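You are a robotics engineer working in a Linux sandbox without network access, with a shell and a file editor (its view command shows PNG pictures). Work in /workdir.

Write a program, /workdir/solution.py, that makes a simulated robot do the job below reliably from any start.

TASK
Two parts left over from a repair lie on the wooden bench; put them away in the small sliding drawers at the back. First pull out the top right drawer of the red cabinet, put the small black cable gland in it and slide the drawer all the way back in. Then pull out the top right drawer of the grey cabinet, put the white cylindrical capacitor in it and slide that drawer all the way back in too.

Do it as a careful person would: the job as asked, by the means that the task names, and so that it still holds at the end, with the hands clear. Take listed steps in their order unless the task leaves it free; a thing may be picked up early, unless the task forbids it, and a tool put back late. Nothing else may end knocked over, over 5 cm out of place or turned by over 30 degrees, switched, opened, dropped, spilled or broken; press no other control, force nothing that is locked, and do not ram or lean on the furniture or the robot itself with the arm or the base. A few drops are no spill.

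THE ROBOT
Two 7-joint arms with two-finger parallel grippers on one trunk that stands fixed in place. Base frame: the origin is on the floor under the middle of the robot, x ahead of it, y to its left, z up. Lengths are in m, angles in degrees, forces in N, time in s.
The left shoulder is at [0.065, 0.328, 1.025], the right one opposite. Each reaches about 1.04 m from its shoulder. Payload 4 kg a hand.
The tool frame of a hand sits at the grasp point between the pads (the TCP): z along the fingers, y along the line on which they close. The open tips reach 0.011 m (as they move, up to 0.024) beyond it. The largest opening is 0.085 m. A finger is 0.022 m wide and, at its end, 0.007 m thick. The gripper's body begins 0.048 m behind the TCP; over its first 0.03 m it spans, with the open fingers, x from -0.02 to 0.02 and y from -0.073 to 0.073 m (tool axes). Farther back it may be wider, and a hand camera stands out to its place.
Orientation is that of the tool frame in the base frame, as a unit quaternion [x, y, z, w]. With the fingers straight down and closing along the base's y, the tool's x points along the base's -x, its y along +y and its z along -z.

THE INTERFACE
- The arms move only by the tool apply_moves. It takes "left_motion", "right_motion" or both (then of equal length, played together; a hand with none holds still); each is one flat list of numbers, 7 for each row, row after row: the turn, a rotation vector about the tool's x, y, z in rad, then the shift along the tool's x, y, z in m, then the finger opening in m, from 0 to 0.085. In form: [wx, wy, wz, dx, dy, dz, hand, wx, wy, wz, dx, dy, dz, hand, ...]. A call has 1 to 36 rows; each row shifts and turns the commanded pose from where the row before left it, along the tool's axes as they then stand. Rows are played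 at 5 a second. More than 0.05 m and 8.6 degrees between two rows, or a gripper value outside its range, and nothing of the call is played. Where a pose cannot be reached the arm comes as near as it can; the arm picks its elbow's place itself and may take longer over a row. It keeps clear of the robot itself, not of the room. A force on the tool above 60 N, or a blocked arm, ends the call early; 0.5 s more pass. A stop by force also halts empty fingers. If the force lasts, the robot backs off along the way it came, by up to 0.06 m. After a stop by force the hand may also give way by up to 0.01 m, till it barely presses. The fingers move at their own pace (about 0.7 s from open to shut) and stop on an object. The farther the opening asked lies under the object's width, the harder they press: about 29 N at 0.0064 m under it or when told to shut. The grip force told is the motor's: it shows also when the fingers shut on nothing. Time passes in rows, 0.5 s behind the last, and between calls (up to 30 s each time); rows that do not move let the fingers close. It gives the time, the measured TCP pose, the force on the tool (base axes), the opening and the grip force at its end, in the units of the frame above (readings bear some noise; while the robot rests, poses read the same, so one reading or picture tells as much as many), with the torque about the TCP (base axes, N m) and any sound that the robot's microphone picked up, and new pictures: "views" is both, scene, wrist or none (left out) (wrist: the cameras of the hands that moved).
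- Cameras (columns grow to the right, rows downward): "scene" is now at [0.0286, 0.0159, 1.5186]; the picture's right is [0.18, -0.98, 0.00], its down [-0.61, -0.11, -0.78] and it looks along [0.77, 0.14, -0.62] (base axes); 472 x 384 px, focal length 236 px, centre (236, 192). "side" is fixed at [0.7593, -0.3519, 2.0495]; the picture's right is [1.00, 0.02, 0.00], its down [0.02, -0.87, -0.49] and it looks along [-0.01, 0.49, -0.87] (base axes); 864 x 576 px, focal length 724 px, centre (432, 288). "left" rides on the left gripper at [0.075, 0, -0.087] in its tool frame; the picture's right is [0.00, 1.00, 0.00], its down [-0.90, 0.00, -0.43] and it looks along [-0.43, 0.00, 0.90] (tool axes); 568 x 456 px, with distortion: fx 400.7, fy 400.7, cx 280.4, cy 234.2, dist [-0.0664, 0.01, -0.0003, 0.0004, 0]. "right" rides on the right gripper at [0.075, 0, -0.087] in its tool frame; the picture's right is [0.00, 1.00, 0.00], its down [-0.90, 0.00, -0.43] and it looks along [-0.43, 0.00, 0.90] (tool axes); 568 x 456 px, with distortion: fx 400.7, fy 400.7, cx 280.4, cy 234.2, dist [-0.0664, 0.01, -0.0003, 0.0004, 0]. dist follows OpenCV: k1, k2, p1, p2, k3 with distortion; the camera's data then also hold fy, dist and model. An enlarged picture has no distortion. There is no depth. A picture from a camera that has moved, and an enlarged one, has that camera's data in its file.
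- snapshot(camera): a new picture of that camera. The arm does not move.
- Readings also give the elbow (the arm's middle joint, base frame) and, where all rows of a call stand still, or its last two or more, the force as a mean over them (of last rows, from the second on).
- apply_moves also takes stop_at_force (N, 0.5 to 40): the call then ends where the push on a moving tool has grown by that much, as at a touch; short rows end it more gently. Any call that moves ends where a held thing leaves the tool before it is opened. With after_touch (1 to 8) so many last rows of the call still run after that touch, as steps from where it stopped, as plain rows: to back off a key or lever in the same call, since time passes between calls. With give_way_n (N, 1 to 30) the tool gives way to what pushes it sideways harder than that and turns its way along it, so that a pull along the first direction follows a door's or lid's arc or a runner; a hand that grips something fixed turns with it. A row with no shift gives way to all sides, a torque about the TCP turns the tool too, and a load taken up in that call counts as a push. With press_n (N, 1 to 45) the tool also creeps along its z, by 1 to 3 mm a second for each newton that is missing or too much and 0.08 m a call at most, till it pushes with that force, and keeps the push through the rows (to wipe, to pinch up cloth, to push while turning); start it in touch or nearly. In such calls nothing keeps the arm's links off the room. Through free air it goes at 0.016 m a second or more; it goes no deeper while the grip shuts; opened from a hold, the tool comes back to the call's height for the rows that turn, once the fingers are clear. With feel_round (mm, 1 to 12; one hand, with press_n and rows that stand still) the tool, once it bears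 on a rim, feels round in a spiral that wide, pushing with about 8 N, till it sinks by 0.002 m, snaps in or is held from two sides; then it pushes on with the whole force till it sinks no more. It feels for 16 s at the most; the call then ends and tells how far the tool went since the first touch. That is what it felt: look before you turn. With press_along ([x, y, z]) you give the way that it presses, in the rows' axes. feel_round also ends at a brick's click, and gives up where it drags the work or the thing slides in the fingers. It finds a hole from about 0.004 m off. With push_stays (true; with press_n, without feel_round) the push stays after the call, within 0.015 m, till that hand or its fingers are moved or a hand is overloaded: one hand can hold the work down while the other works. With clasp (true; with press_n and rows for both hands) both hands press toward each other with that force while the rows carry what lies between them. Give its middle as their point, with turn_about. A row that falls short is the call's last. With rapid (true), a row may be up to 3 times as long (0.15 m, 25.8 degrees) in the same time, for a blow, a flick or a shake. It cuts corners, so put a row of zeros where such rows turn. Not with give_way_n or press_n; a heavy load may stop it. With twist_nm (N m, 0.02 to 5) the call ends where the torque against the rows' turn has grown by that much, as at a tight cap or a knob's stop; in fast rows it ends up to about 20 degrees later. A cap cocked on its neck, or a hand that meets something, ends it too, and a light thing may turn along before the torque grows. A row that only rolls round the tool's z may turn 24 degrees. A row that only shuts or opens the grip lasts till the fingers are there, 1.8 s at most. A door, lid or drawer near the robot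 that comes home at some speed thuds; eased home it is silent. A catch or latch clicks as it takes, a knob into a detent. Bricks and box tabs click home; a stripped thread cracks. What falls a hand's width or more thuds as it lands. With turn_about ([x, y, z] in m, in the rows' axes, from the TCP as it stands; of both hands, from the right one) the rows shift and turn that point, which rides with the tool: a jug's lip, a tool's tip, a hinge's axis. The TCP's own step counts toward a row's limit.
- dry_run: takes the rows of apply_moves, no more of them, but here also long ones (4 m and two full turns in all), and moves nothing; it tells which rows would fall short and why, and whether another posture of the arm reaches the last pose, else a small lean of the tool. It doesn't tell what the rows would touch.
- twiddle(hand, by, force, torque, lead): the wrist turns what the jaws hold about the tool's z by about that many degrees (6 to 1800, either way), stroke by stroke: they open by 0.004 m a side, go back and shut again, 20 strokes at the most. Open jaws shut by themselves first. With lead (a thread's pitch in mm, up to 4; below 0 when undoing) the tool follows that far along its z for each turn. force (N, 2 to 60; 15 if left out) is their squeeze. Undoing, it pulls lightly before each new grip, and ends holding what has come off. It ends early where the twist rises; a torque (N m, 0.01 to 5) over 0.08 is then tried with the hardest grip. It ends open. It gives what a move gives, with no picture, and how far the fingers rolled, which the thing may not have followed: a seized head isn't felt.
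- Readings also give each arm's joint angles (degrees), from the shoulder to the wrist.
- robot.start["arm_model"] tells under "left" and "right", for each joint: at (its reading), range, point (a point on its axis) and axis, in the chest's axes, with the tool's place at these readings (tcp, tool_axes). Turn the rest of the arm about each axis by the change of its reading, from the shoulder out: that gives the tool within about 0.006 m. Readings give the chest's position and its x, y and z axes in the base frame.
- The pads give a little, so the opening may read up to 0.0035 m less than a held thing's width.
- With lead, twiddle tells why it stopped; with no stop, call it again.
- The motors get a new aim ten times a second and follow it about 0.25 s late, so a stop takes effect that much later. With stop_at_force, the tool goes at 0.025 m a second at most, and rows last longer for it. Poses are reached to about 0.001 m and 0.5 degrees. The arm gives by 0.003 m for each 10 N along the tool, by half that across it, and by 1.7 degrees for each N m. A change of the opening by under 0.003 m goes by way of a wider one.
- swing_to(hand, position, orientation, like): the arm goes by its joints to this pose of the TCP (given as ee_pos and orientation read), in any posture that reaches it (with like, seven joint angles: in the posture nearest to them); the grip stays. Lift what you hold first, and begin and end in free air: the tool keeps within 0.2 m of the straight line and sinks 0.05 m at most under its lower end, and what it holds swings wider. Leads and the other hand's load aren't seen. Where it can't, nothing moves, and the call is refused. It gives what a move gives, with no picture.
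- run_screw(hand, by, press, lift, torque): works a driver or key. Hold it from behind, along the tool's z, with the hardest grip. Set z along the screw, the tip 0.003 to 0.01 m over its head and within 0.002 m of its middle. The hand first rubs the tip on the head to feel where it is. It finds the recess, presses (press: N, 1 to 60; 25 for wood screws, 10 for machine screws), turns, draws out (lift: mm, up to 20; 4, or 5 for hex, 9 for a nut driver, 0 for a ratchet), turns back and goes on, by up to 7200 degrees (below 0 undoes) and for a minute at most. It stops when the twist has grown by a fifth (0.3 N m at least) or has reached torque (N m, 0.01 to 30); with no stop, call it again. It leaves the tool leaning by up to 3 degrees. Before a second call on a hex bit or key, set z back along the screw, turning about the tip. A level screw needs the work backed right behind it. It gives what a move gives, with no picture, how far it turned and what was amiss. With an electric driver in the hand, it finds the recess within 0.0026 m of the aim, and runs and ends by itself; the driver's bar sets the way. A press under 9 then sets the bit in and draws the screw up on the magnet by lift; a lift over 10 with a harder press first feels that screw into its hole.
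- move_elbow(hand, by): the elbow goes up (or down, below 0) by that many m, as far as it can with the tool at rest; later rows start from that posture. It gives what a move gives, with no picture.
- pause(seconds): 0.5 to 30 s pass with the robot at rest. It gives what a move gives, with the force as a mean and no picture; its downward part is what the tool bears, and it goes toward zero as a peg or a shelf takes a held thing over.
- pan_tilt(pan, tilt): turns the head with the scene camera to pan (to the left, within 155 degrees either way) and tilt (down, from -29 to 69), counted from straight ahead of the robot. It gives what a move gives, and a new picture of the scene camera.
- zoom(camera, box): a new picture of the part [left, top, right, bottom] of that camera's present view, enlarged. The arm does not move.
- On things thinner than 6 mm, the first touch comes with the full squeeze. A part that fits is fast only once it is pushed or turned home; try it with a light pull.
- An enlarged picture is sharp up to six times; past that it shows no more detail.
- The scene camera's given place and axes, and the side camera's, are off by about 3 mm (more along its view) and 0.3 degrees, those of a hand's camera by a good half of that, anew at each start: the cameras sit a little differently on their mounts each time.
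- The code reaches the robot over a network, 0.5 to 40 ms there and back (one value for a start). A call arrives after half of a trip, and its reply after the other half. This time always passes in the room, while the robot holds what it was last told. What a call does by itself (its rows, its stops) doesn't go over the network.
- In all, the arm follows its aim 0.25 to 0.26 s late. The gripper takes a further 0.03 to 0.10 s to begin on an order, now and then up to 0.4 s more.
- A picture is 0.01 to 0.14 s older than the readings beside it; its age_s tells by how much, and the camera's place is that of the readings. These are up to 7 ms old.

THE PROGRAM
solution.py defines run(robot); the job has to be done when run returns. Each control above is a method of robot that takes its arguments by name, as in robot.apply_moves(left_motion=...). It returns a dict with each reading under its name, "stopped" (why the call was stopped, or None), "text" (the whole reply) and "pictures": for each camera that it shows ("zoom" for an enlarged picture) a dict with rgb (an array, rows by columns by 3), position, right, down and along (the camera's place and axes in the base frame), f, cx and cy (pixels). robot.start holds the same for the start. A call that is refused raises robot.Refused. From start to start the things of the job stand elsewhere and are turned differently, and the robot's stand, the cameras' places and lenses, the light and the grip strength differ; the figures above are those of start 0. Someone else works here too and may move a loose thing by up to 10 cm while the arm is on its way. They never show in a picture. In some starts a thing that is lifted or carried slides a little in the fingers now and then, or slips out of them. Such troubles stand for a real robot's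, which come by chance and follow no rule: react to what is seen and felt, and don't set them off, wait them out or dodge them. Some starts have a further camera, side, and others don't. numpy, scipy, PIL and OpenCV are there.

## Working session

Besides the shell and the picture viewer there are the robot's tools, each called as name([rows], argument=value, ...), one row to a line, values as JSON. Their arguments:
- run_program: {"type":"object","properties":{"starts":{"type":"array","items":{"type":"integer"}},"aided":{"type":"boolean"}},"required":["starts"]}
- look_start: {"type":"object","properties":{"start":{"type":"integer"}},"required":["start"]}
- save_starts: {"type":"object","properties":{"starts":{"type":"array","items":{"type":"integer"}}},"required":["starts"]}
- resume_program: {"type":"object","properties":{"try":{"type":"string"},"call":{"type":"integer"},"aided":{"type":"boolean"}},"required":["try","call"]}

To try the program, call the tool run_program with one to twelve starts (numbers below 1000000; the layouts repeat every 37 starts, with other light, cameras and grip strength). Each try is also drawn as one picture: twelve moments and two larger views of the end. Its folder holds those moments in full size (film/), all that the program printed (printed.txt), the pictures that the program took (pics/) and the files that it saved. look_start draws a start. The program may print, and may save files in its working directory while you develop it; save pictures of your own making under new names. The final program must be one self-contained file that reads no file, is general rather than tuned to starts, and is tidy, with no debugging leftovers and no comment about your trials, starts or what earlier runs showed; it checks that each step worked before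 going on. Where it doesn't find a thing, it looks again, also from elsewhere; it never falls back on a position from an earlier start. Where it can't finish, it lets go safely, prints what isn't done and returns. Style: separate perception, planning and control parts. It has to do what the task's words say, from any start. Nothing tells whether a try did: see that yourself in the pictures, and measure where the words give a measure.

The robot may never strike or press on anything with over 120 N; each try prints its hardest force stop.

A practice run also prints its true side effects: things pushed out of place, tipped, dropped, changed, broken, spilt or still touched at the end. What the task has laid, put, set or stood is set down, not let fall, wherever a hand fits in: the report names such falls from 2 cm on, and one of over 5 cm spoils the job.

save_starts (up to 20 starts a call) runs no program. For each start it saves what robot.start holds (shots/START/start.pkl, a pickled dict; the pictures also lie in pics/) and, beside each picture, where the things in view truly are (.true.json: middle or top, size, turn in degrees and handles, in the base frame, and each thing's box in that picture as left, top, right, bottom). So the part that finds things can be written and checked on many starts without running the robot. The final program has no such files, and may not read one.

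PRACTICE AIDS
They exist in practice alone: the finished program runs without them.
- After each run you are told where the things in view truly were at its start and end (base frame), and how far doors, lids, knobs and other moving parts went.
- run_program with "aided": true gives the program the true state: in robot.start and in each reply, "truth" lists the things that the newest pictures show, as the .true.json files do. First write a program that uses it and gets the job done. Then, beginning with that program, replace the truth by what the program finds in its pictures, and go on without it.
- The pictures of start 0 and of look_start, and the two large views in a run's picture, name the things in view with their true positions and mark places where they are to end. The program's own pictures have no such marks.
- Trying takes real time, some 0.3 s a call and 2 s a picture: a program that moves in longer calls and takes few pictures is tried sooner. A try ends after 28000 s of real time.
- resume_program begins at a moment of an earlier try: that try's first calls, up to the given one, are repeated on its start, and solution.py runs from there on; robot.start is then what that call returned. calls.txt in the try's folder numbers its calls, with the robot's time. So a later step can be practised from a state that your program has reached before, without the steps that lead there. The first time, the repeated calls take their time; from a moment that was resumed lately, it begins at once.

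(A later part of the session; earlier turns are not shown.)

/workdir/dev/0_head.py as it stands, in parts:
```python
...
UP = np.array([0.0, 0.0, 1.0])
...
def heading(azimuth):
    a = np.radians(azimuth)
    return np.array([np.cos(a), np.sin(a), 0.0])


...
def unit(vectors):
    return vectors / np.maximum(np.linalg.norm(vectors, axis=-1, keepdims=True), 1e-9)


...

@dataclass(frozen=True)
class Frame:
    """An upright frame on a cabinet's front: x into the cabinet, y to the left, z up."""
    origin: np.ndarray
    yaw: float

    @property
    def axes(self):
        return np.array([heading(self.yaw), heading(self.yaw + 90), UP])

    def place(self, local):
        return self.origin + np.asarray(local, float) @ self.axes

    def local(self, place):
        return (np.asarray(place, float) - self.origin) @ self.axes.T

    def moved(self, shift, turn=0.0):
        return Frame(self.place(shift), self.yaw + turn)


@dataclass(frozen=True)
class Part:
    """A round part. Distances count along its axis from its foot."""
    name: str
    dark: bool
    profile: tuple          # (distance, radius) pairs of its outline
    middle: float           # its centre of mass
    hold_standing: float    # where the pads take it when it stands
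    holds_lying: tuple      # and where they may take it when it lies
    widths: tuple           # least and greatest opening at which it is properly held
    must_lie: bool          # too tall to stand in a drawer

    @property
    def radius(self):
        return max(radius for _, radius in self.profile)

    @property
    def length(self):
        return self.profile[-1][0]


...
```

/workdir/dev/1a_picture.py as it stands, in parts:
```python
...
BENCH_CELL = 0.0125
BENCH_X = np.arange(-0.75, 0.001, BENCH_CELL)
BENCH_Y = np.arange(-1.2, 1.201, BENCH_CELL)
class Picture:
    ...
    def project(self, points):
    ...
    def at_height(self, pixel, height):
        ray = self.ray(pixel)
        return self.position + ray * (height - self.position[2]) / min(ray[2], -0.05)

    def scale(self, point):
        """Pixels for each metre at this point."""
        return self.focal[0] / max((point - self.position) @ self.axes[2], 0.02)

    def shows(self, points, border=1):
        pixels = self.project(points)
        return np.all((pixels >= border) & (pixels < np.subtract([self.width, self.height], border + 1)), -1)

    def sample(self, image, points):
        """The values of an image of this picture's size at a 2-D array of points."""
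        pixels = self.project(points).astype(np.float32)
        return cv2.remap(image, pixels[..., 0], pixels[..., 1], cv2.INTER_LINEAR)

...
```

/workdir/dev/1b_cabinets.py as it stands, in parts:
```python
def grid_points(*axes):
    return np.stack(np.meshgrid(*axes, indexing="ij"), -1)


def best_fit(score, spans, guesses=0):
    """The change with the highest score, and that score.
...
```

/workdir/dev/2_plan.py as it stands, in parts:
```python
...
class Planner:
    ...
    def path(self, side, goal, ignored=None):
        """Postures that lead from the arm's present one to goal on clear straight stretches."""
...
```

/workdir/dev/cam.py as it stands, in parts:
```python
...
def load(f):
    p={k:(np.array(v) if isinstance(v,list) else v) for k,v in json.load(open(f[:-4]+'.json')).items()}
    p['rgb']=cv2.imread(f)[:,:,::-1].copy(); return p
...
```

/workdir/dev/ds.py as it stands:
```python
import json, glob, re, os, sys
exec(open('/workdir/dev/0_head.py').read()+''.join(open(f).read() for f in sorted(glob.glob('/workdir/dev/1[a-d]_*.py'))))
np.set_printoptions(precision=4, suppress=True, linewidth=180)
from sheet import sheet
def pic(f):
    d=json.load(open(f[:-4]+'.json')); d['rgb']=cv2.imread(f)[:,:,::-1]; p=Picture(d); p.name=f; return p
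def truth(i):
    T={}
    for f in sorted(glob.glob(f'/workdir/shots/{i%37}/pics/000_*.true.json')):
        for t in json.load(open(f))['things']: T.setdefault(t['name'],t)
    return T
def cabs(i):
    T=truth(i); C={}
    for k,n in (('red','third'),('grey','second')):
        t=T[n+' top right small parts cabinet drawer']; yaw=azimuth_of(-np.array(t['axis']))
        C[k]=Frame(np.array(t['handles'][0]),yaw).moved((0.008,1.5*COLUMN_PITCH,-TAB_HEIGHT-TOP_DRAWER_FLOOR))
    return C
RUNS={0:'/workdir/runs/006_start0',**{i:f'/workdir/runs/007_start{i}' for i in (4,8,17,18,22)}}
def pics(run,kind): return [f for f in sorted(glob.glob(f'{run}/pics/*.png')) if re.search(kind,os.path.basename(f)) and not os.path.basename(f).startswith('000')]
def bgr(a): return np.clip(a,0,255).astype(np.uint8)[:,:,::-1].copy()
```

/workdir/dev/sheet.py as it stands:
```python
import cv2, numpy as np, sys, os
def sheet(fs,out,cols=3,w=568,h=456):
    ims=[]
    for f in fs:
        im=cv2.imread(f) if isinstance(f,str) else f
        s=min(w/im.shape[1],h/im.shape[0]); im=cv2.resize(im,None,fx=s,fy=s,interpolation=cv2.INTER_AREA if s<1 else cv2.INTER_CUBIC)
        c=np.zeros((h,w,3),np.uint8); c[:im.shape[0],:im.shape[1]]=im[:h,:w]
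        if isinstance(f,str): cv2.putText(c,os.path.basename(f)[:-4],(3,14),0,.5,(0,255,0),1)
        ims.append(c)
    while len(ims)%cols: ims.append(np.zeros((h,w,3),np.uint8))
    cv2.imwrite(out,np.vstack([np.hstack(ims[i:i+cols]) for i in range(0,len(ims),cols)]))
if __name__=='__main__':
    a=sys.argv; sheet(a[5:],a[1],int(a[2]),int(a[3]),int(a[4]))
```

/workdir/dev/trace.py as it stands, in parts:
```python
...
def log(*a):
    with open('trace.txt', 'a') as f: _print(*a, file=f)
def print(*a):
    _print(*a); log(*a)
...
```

View /tmp/a.png

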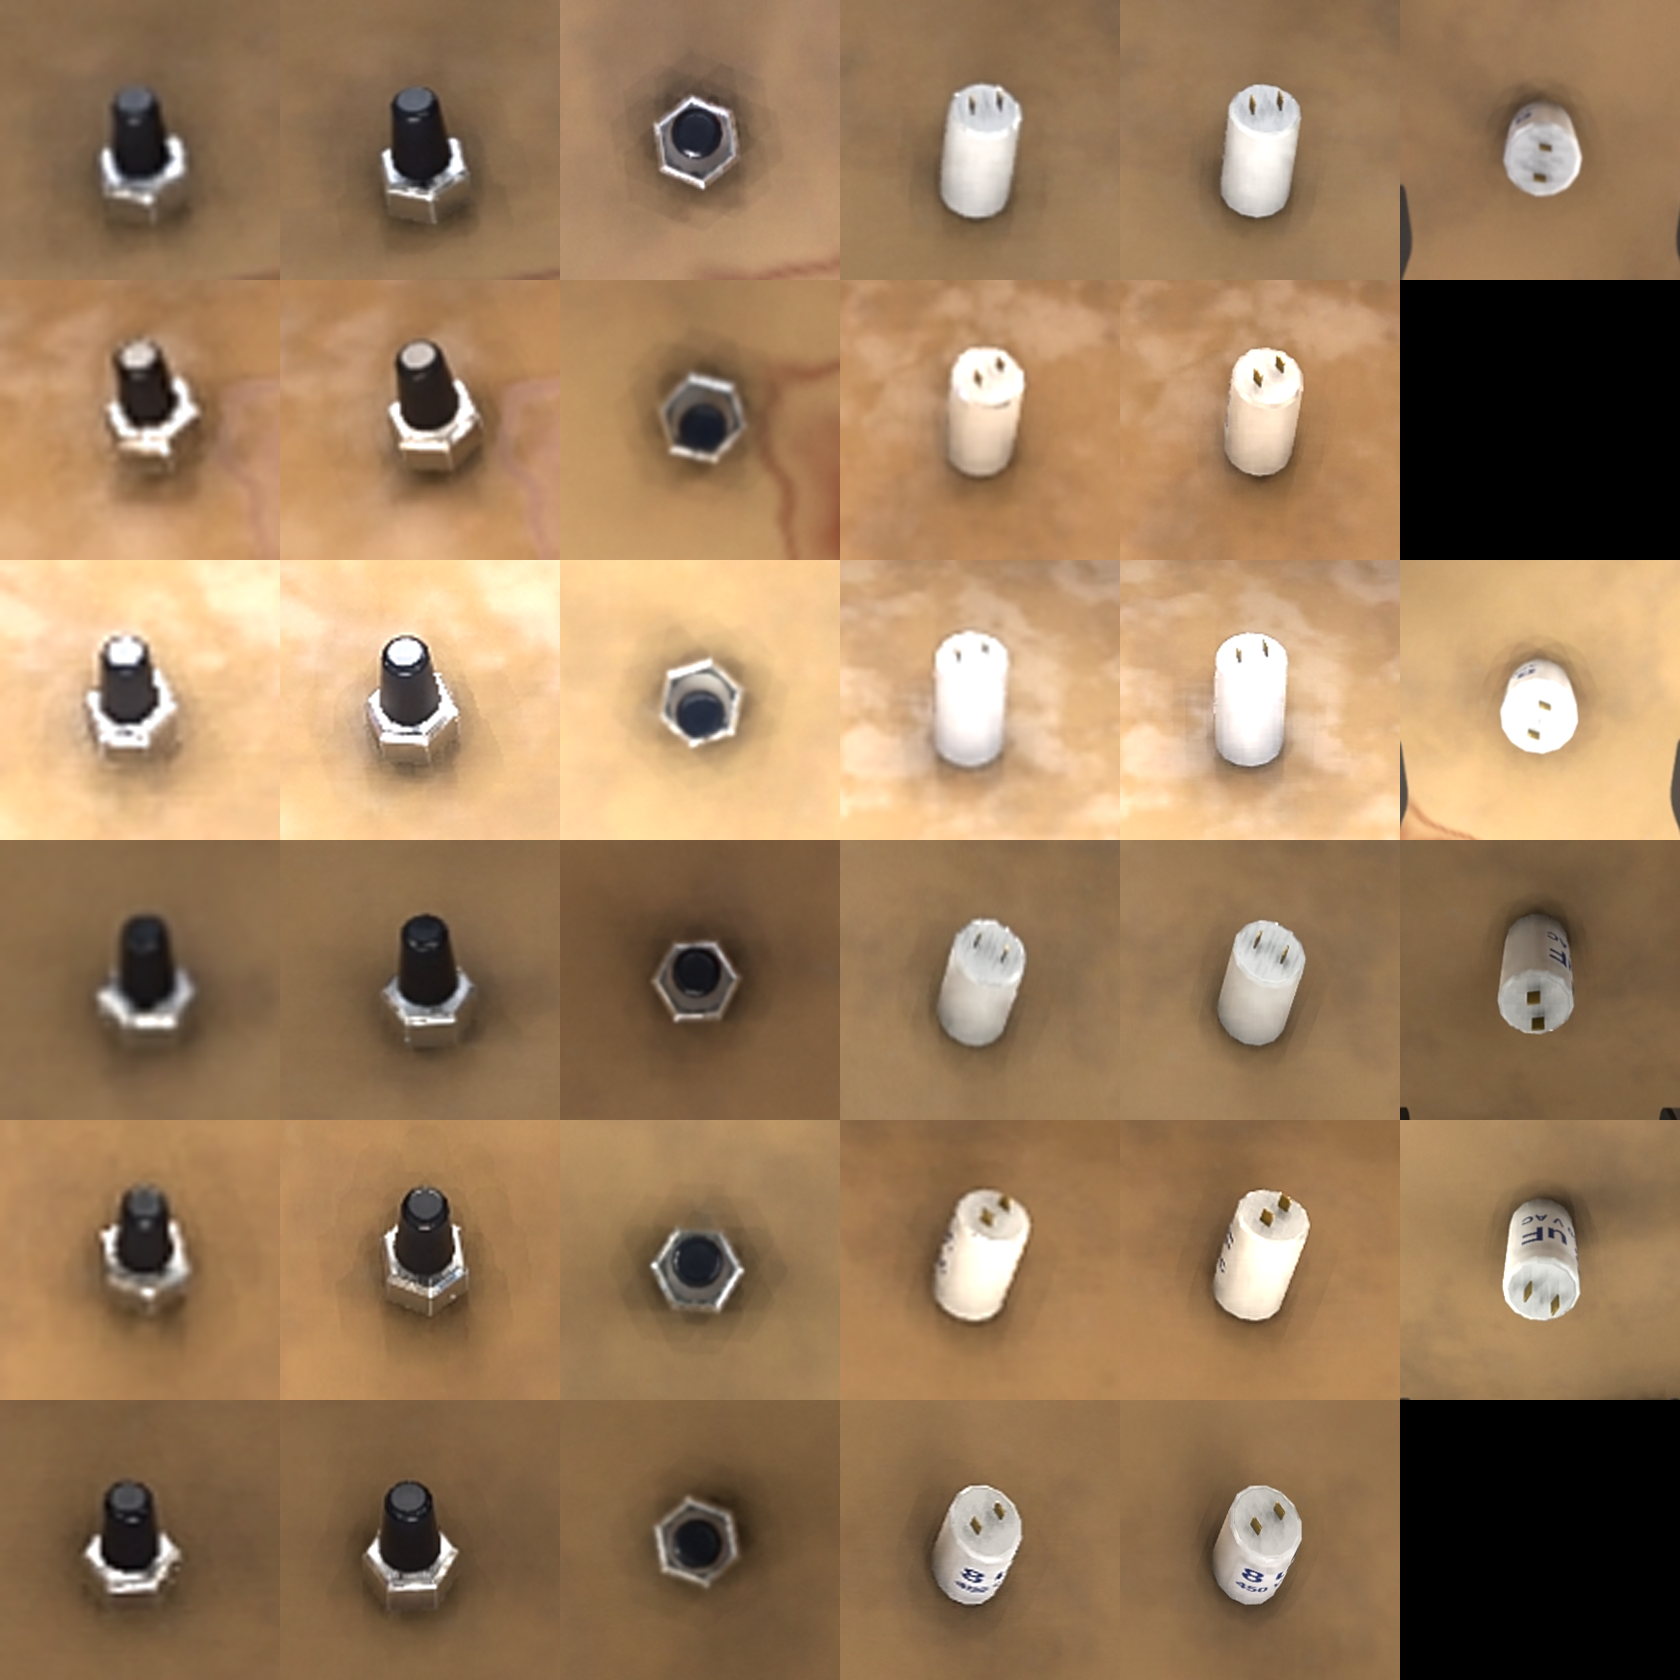

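```bash
cd /workdir/dev; python3 - <<'EOF'
s=open('0_head.py').read()
a=s.index('@dataclass(frozen=True)\nclass Part'); 
s=s[:a]+'''@dataclass(frozen=True)
class Part:
    """A round part. Distances count along its axis from its foot."""
    name: str
    dark: bool              # the tone of its last piece
    pieces: tuple           # each from a (distance, radius) to another
    middle: float           # its centre of mass
    dip: float              # how its axis slopes down when it lies
    hold_standing: float    # where the pads take it when it stands
    holds_lying: tuple      # and where they may take it when it lies
    widths: tuple           # least and greatest opening at which it is properly held
    must_lie: bool          # too tall to stand in a drawer

    @property
    def radius(self):
        return self.pieces[0][0][1]

    @property
    def length(self):
        return self.pieces[-1][1][0]

    def standing_at(self, spot):
        return Sighting(self, np.array(spot), UP)

    def lying_at(self, spot, azimuth):
        dip = np.radians(self.dip)
        axis = heading(azimuth) * np.cos(dip) - UP * np.sin(dip)
        height = self.pieces[-1][1][1] + (self.length - self.middle) * np.sin(dip)
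        return Sighting(self, spot + height * UP - self.middle * axis, axis)


GLAND = Part("cable gland", dark=True, pieces=(((0, 0.0113), (0.009, 0.0113)), ((0.009, 0.0073), (0.034, 0.0053))),
             middle=0.013, dip=12, hold_standing=0.025, holds_lying=(0.006,), widths=(0.008, 0.026), must_lie=False)
CAPACITOR = Part("capacitor", dark=False, pieces=(((0, 0.0148), (0.054, 0.0148)),),
                 middle=0.027, dip=0, hold_standing=0.041, holds_lying=(0.014, 0.027, 0.040),
                 widths=(0.024, 0.034), must_lie=True)


@dataclass(frozen=True)
class Sighting:
    """Where a part is: the middle of its foot, and the direction of its axis from there."""
    part: Part
    foot: np.ndarray
    axis: np.ndarray
    match: float = 1.0

    @property
    def standing(self):
        return self.axis[2] > 0.7

    @property
    def centre(self):
        return self.along(self.part.middle)

    def along(self, distance):
        return self.foot + self.axis * distance

    def outline(self):
        """Points on the rims of the part's pieces, one piece after the other."""
        first = unit(np.cross(self.axis, [0.6, 0.5, 0.62]))
        turn = np.linspace(0, 2 * np.pi, 20, endpoint=False)[:, None]
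        ring = np.cos(turn) * first + np.sin(turn) * np.cross(self.axis, first)
        return np.vstack([self.along(d) + r * ring for piece in self.part.pieces for d, r in piece])


'''
open('0_head.py','w').write(s)
EOF
cat > 1c_bench.py <<'EOF'
def ramp(values, low, high):
    return np.clip((values - low) / (high - low), 0, 1)


def smooth(image, sigma):
    """A wide Gaussian blur, made on a smaller copy."""
    shrink = min(4 / sigma, 1)
    small = cv2.resize(image, None, fx=shrink, fy=shrink, interpolation=cv2.INTER_AREA)
    return cv2.resize(cv2.GaussianBlur(small, (0, 0), sigma * shrink), image.shape[1::-1])


def silhouettes(pixels, count, shape):
    """A mask for each of count convex pieces, whose points come one piece after the other."""
    masks = np.zeros((count, *shape), np.uint8)
    for mask, piece in zip(masks, np.split(pixels, count)):
        hull = cv2.convexHull(np.round(16 * piece).astype(np.int32))
        cv2.fillConvexPoly(mask, hull, 255, cv2.LINE_AA, shift=4)
    return masks / np.float32(255)


def overlap(first, second):
    return float(np.minimum(first, second).sum() / (np.maximum(first, second).sum() + 1e-6))


class BenchView:
    """A picture of the bench, in which things show by how they differ from the wood round them."""

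    def __init__(self, picture, row):
        self.picture, self.row, self.level = picture, row, row.origin[2]
        self.scale = picture.scale(picture.at_height(picture.centre, self.level))
        logs = np.log(cv2.GaussianBlur(picture.rgb, (0, 0), 0.7) + 6)
        light, warmth = logs[..., 0], logs[..., 0] - logs[..., 2]
        woody = (warmth > 0.25) & (logs[..., 1] > logs[..., 2])
        if woody.mean() < 0.02:
            woody[:] = True
        woody &= (warmth > 0.6 * np.median(warmth[woody])) & (light > np.median(light[woody]) - 0.6)
        weight = woody.astype(np.float32) + 1e-4
        wood_light, wood_warmth = (
            (smooth(weight * layer, 0.03 * self.scale) + 0.01 * np.average(layer, weights=weight))
            / (smooth(weight, 0.03 * self.scale) + 0.01) for layer in (light, warmth))
        self.dark = ramp(wood_light - light, 0.45, 0.95)
        colourless = ramp(1 - warmth / np.maximum(wood_warmth, 0.2), 0.2, 0.55)
        self.pale = colourless * ramp(light - wood_light, -0.6, -0.3)
        self.other = np.max([self.dark, colourless, ramp(warmth - wood_warmth, 0.35, 0.55)], 0)

    def tone(self, part):
        return self.dark if part.dark else self.pale

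    def spots(self, part):
        """The places on the bench of the patches that are most like the part in size and tone."""
        radius = part.pieces[-1][0][1] * self.scale
        response = smooth(self.tone(part), 0.6 * radius) - 1.5 * smooth(self.other, 3 * radius)
        peaks = np.argwhere((response == ndimage.maximum_filter(response, int(4 * radius) + 1)) & (response > 0.05))
        peaks = sorted(peaks, key=lambda peak: -response[tuple(peak)])
        spots = [self.picture.at_height(peak[::-1], self.level + part.middle) - part.middle * UP for peak in peaks]
        return [spot for spot in spots if BENCH_X[0] < self.row.local(spot)[0] < 0][:3]

    def fit(self, part, spot):
        """The part standing and the part lying, each laid on the picture near this spot."""
        middle = spot + part.middle * UP
        half = int(self.picture.scale(middle) * (0.5 * part.length + 0.014))
        centre = np.round(self.picture.project(middle))
        other, tone = (cv2.getRectSubPix(layer, (2 * half + 1,) * 2, tuple(centre))
                       for layer in (self.other, self.tone(part)))
        near = np.hypot(*np.ogrid[-half:half + 1, -half:half + 1]) <= half

        def match(seen):
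            masks = silhouettes(self.picture.project(seen.outline()) - centre + half, len(part.pieces), other.shape)
            return (overlap(other * near, masks.max(0)) + overlap(tone * near, masks[-1])) / 2

        def standing(change):
            return part.standing_at(spot + [*change, 0])

        def lying(change):
            return part.lying_at(spot + [*change[:2], 0], change[2])

        fits = []
        for pose, spans, guesses in ((standing, [0.012, 0.012], 20), (lying, [0.012, 0.012, 180], 120)):
            change, score = best_fit(lambda change: match(pose(change)), np.array(spans), guesses)
            fits.append(replace(pose(change), match=score))
        return fits

    def find(self, part):
        """The best sighting of the part, or None."""
        fits = [seen for spot in self.spots(part) for seen in self.fit(part, spot)]
        fits = [seen for seen in fits if self.picture.shows(seen.outline()).all()]
        return max(fits, key=lambda seen: seen.match + 0.03 * seen.standing, default=None)

    def heights(self, balls):
        """The least and the greatest height that things may have on each cell of the bench.

        The two differ where the cell is out of view or behind the balls that cover the arms.
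        """
        picture = self.picture
        arms = np.zeros(self.other.shape, np.uint8)
        for centre, radius in balls:
            if (centre - picture.position) @ picture.axes[2] > 0.05:
                rim = centre + (radius + 0.01) * unit(grid_points(*[(-1, -0.4, 0.4, 1)] * 3).reshape(-1, 3))
                arms |= silhouettes(picture.project(rim), 1, arms.shape)[0] > 0
        cells = grid_points(BENCH_X, BENCH_Y, [0])[:, :, 0]
        wood = picture.sample(1 - self.other, self.row.place(cells)) > 0.5
        in_view = picture.sample(1 - arms, self.row.place(cells)) > 0
        bench = wood.sum(1) > 0.4 * in_view.sum(1) + 5
        front = BENCH_X[np.argmax(bench)]
        pixels = picture.project(self.row.place(cells[BENCH_X >= front]))
        top = silhouettes(pixels[picture.shows(self.row.place(cells[BENCH_X >= front]), -200)], 1, arms.shape)[0] > 0.5
        size = int(0.06 * self.scale) | 1
        things = ((self.other > 0.6) & top & (arms == 0)).astype(np.uint8)
        things = cv2.morphologyEx(things, cv2.MORPH_CLOSE, cv2.getStructuringElement(cv2.MORPH_ELLIPSE, (size, size)))
        labels, count = ndimage.label(things)
        solid = ndimage.sum(self.dark, labels, np.arange(count + 1)) > (0.03 * self.scale) ** 2
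        things = (things > 0) & solid[labels]
        self.things = things
        layers = [self.row.place(cells + z * UP) for z in np.arange(0.005, TALLEST_THING, BENCH_CELL)]
        bounds = []
        for free in (~things, ~things & ~((arms > 0) & top)):
            filled = np.array([picture.sample(1 - free.astype(np.float32), points) > 0.5 for points in layers])
            bounds.append(np.cumprod(filled, 0).sum(0) * BENCH_CELL)
        bounds[1][~picture.shows(layers[0]) & (BENCH_X >= front)[:, None]] = TALLEST_THING
        return bounds


EOF
sed -i 's/^BENCH_Y = .*/&\nTALLEST_THING = 0.30/' 1a_picture.py
cat > t7.py <<'EOF'
from ds import *
import time
for i,r in RUNS.items():
    T=truth(i); z=pics(r,'zoom'); W=pics(r,'left|right'); row=cabs(i)['red']
    for part,f in ((GLAND,z[2]),(GLAND,z[3]),(GLAND,W[2] if len(W)>2 else None),(CAPACITOR,z[4]),(CAPACITOR,z[5]),(CAPACITOR,W[8] if len(W)>8 else None)):
        if f is None: continue
        t=time.time(); v=BenchView(pic(f),row); c=np.array(T[part.name]['centre'])
        print(i,part.name[:5],os.path.basename(f)[4:-4].ljust(5),' | '.join('%s %.2f/%.2f'%(((a.foot-c)[:2]*1000).round(1),a.match,b.match) for a,b in (v.fit(part,s) for s in v.spots(part))),'%.1fs'%(time.time()-t))
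EOF
python3 t7.py
```

```text
0 cable zoom  [2.7 1.1] 0.64/0.71 | [-274.5  188.8] 0.32/0.35 | [254.8 250.3] 0.43/0.43 1.5s
0 cable zoom  [-0.6 -0.3] 0.69/0.75 0.6s
0 cable right [0.6 1.3] 0.76/0.45 | [-20.2  70.8] 0.33/0.45 | [ 11.3 -68.3] 0.32/0.47 1.7s
0 capac zoom  [-2.8 -0.4] 0.98/0.92 | [-206.9   80.6] 0.42/0.60 | [ 71.  243.1] 0.27/0.27 1.5s
0 capac zoom  [-3.3 -0.3] 0.96/0.91 0.5s
0 capac left  [-2.   1.5] 0.94/0.61 | [-168.6  -73.2] 0.57/0.63 | [-168.4  -73.1] 0.57/0.63 1.6s
4 cable zoom  [383.5 256.7] 0.30/0.57 | [10.1 -8. ] 0.55/0.57 | [268.9  -7. ] 0.45/0.48 1.2s
4 cable zoom  [ 4.6 -5.5] 0.62/0.64 | [224.1 108.8] 0.41/0.44 | [269.6  -7.2] 0.39/0.40 1.7s
4 cable right [-0.6 -0.1] 0.76/0.46 | [ 6.  82.6] 0.35/0.43 | [219.1  25.8] 0.20/0.31 1.5s
4 capac zoom  [ 4.1 -6.6] 0.92/0.80 | [261.2 128.2] 0.25/0.26 | [  20.4 -383.5] 0.58/0.59 0.9s
4 capac zoom  [ 3.6 -5.7] 0.93/0.82 | [-15.6 170.1] 0.38/0.55 | [-134.1  -81.3] 0.51/0.61 1.1s
8 cable zoom  [ 7.  -0.2] 0.62/0.59 | [465.4  39.9] 0.17/0.31 | [501.6  -4.5] 0.24/0.35 0.8s
8 cable zoom  [4.6 0.6] 0.66/0.63 0.4s
8 cable right [-1.1  1.6] 0.73/0.44 | [45.4 68. ] 0.35/0.44 | [-159.6  -60. ] 0.28/0.29 1.2s
8 capac zoom  [5.5 0.4] 0.89/0.88 | [-105.1 -346.1] 0.61/0.58 | [ 49.8 133.3] 0.32/0.46 0.9s
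8 capac zoom  [5.4 0.7] 0.86/0.85 | [ 49.5 127.6] 0.28/0.39 | [-57.5 175.2] 0.27/0.26 1.1s
8 capac right [0.2 1.2] 0.96/0.61 0.4s
17 cable zoom  [5.1 0.1] 0.68/0.72 | [127.3 288.2] 0.44/0.52 | [ 37.6 265. ] 0.23/0.32 1.1s
17 cable zoom  [ 3.8 -1. ] 0.73/0.76 0.3s
17 cable right [0.5 1.1] 0.72/0.42 | [-19.9  69.3] 0.33/0.47 | [ 17.7 -67.4] 0.33/0.47 1.4s
17 capac zoom  [ 1.  -0.8] 0.98/0.85 | [ 198.5 -240.7] 0.63/0.66 | [-194.7  216.2] 0.47/0.62 1.3s
17 capac zoom  [ 0.6 -0.8] 0.97/0.79 0.5s
17 capac left  [0.4 3.4] 0.92/0.76 | [-177.8 -302.4] 0.42/0.38 | [-178.1 -304.3] 0.41/0.38 1.3s
18 cable zoom  [5.3 4. ] 0.68/0.60 | [551.6  -6.3] 0.42/0.41 | [ 67.9 535.3] 0.46/0.47 1.3s
18 cable zoom  [4.6 3.3] 0.74/0.64 0.3s
18 cable left  [ 0.8 -1. ] 0.77/0.44 | [38.9 59.7] 0.33/0.45 | [77.5 54.2] 0.25/0.30 1.4s
18 capac zoom  [5.  2.8] 0.92/0.87 | [278.4  16.3] 0.60/0.56 | [264.6 -29.4] 0.44/0.62 0.9s
18 capac zoom  [4.5 2.6] 0.94/0.88 | [290.6  23.8] 0.56/0.54 | [269.2 -30.9] 0.41/0.67 1.1s
18 capac left  [ 0.6 -0. ] 0.92/0.78 | [-122.2 -121.1] 0.49/0.50 | [-121.7 -120.8] 0.49/0.50 1.5s
22 cable zoom  [4.3 1.8] 0.65/0.62 0.4s
22 cable zoom  [2.  2.3] 0.70/0.67 0.5s
22 cable right [-0.5 -0. ] 0.72/0.45 | [-75.6   0.5] 0.34/0.45 | [ 75.4 -27.1] 0.30/0.45 1.3s
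22 capac zoom  [-0.8  1.4] 0.95/0.80 | [267.8 127.2] 0.57/0.56 | [-85.2 176.5] 0.42/0.57 1.0s
22 capac zoom  [-0.8  1.5] 0.94/0.71 0.5s
```

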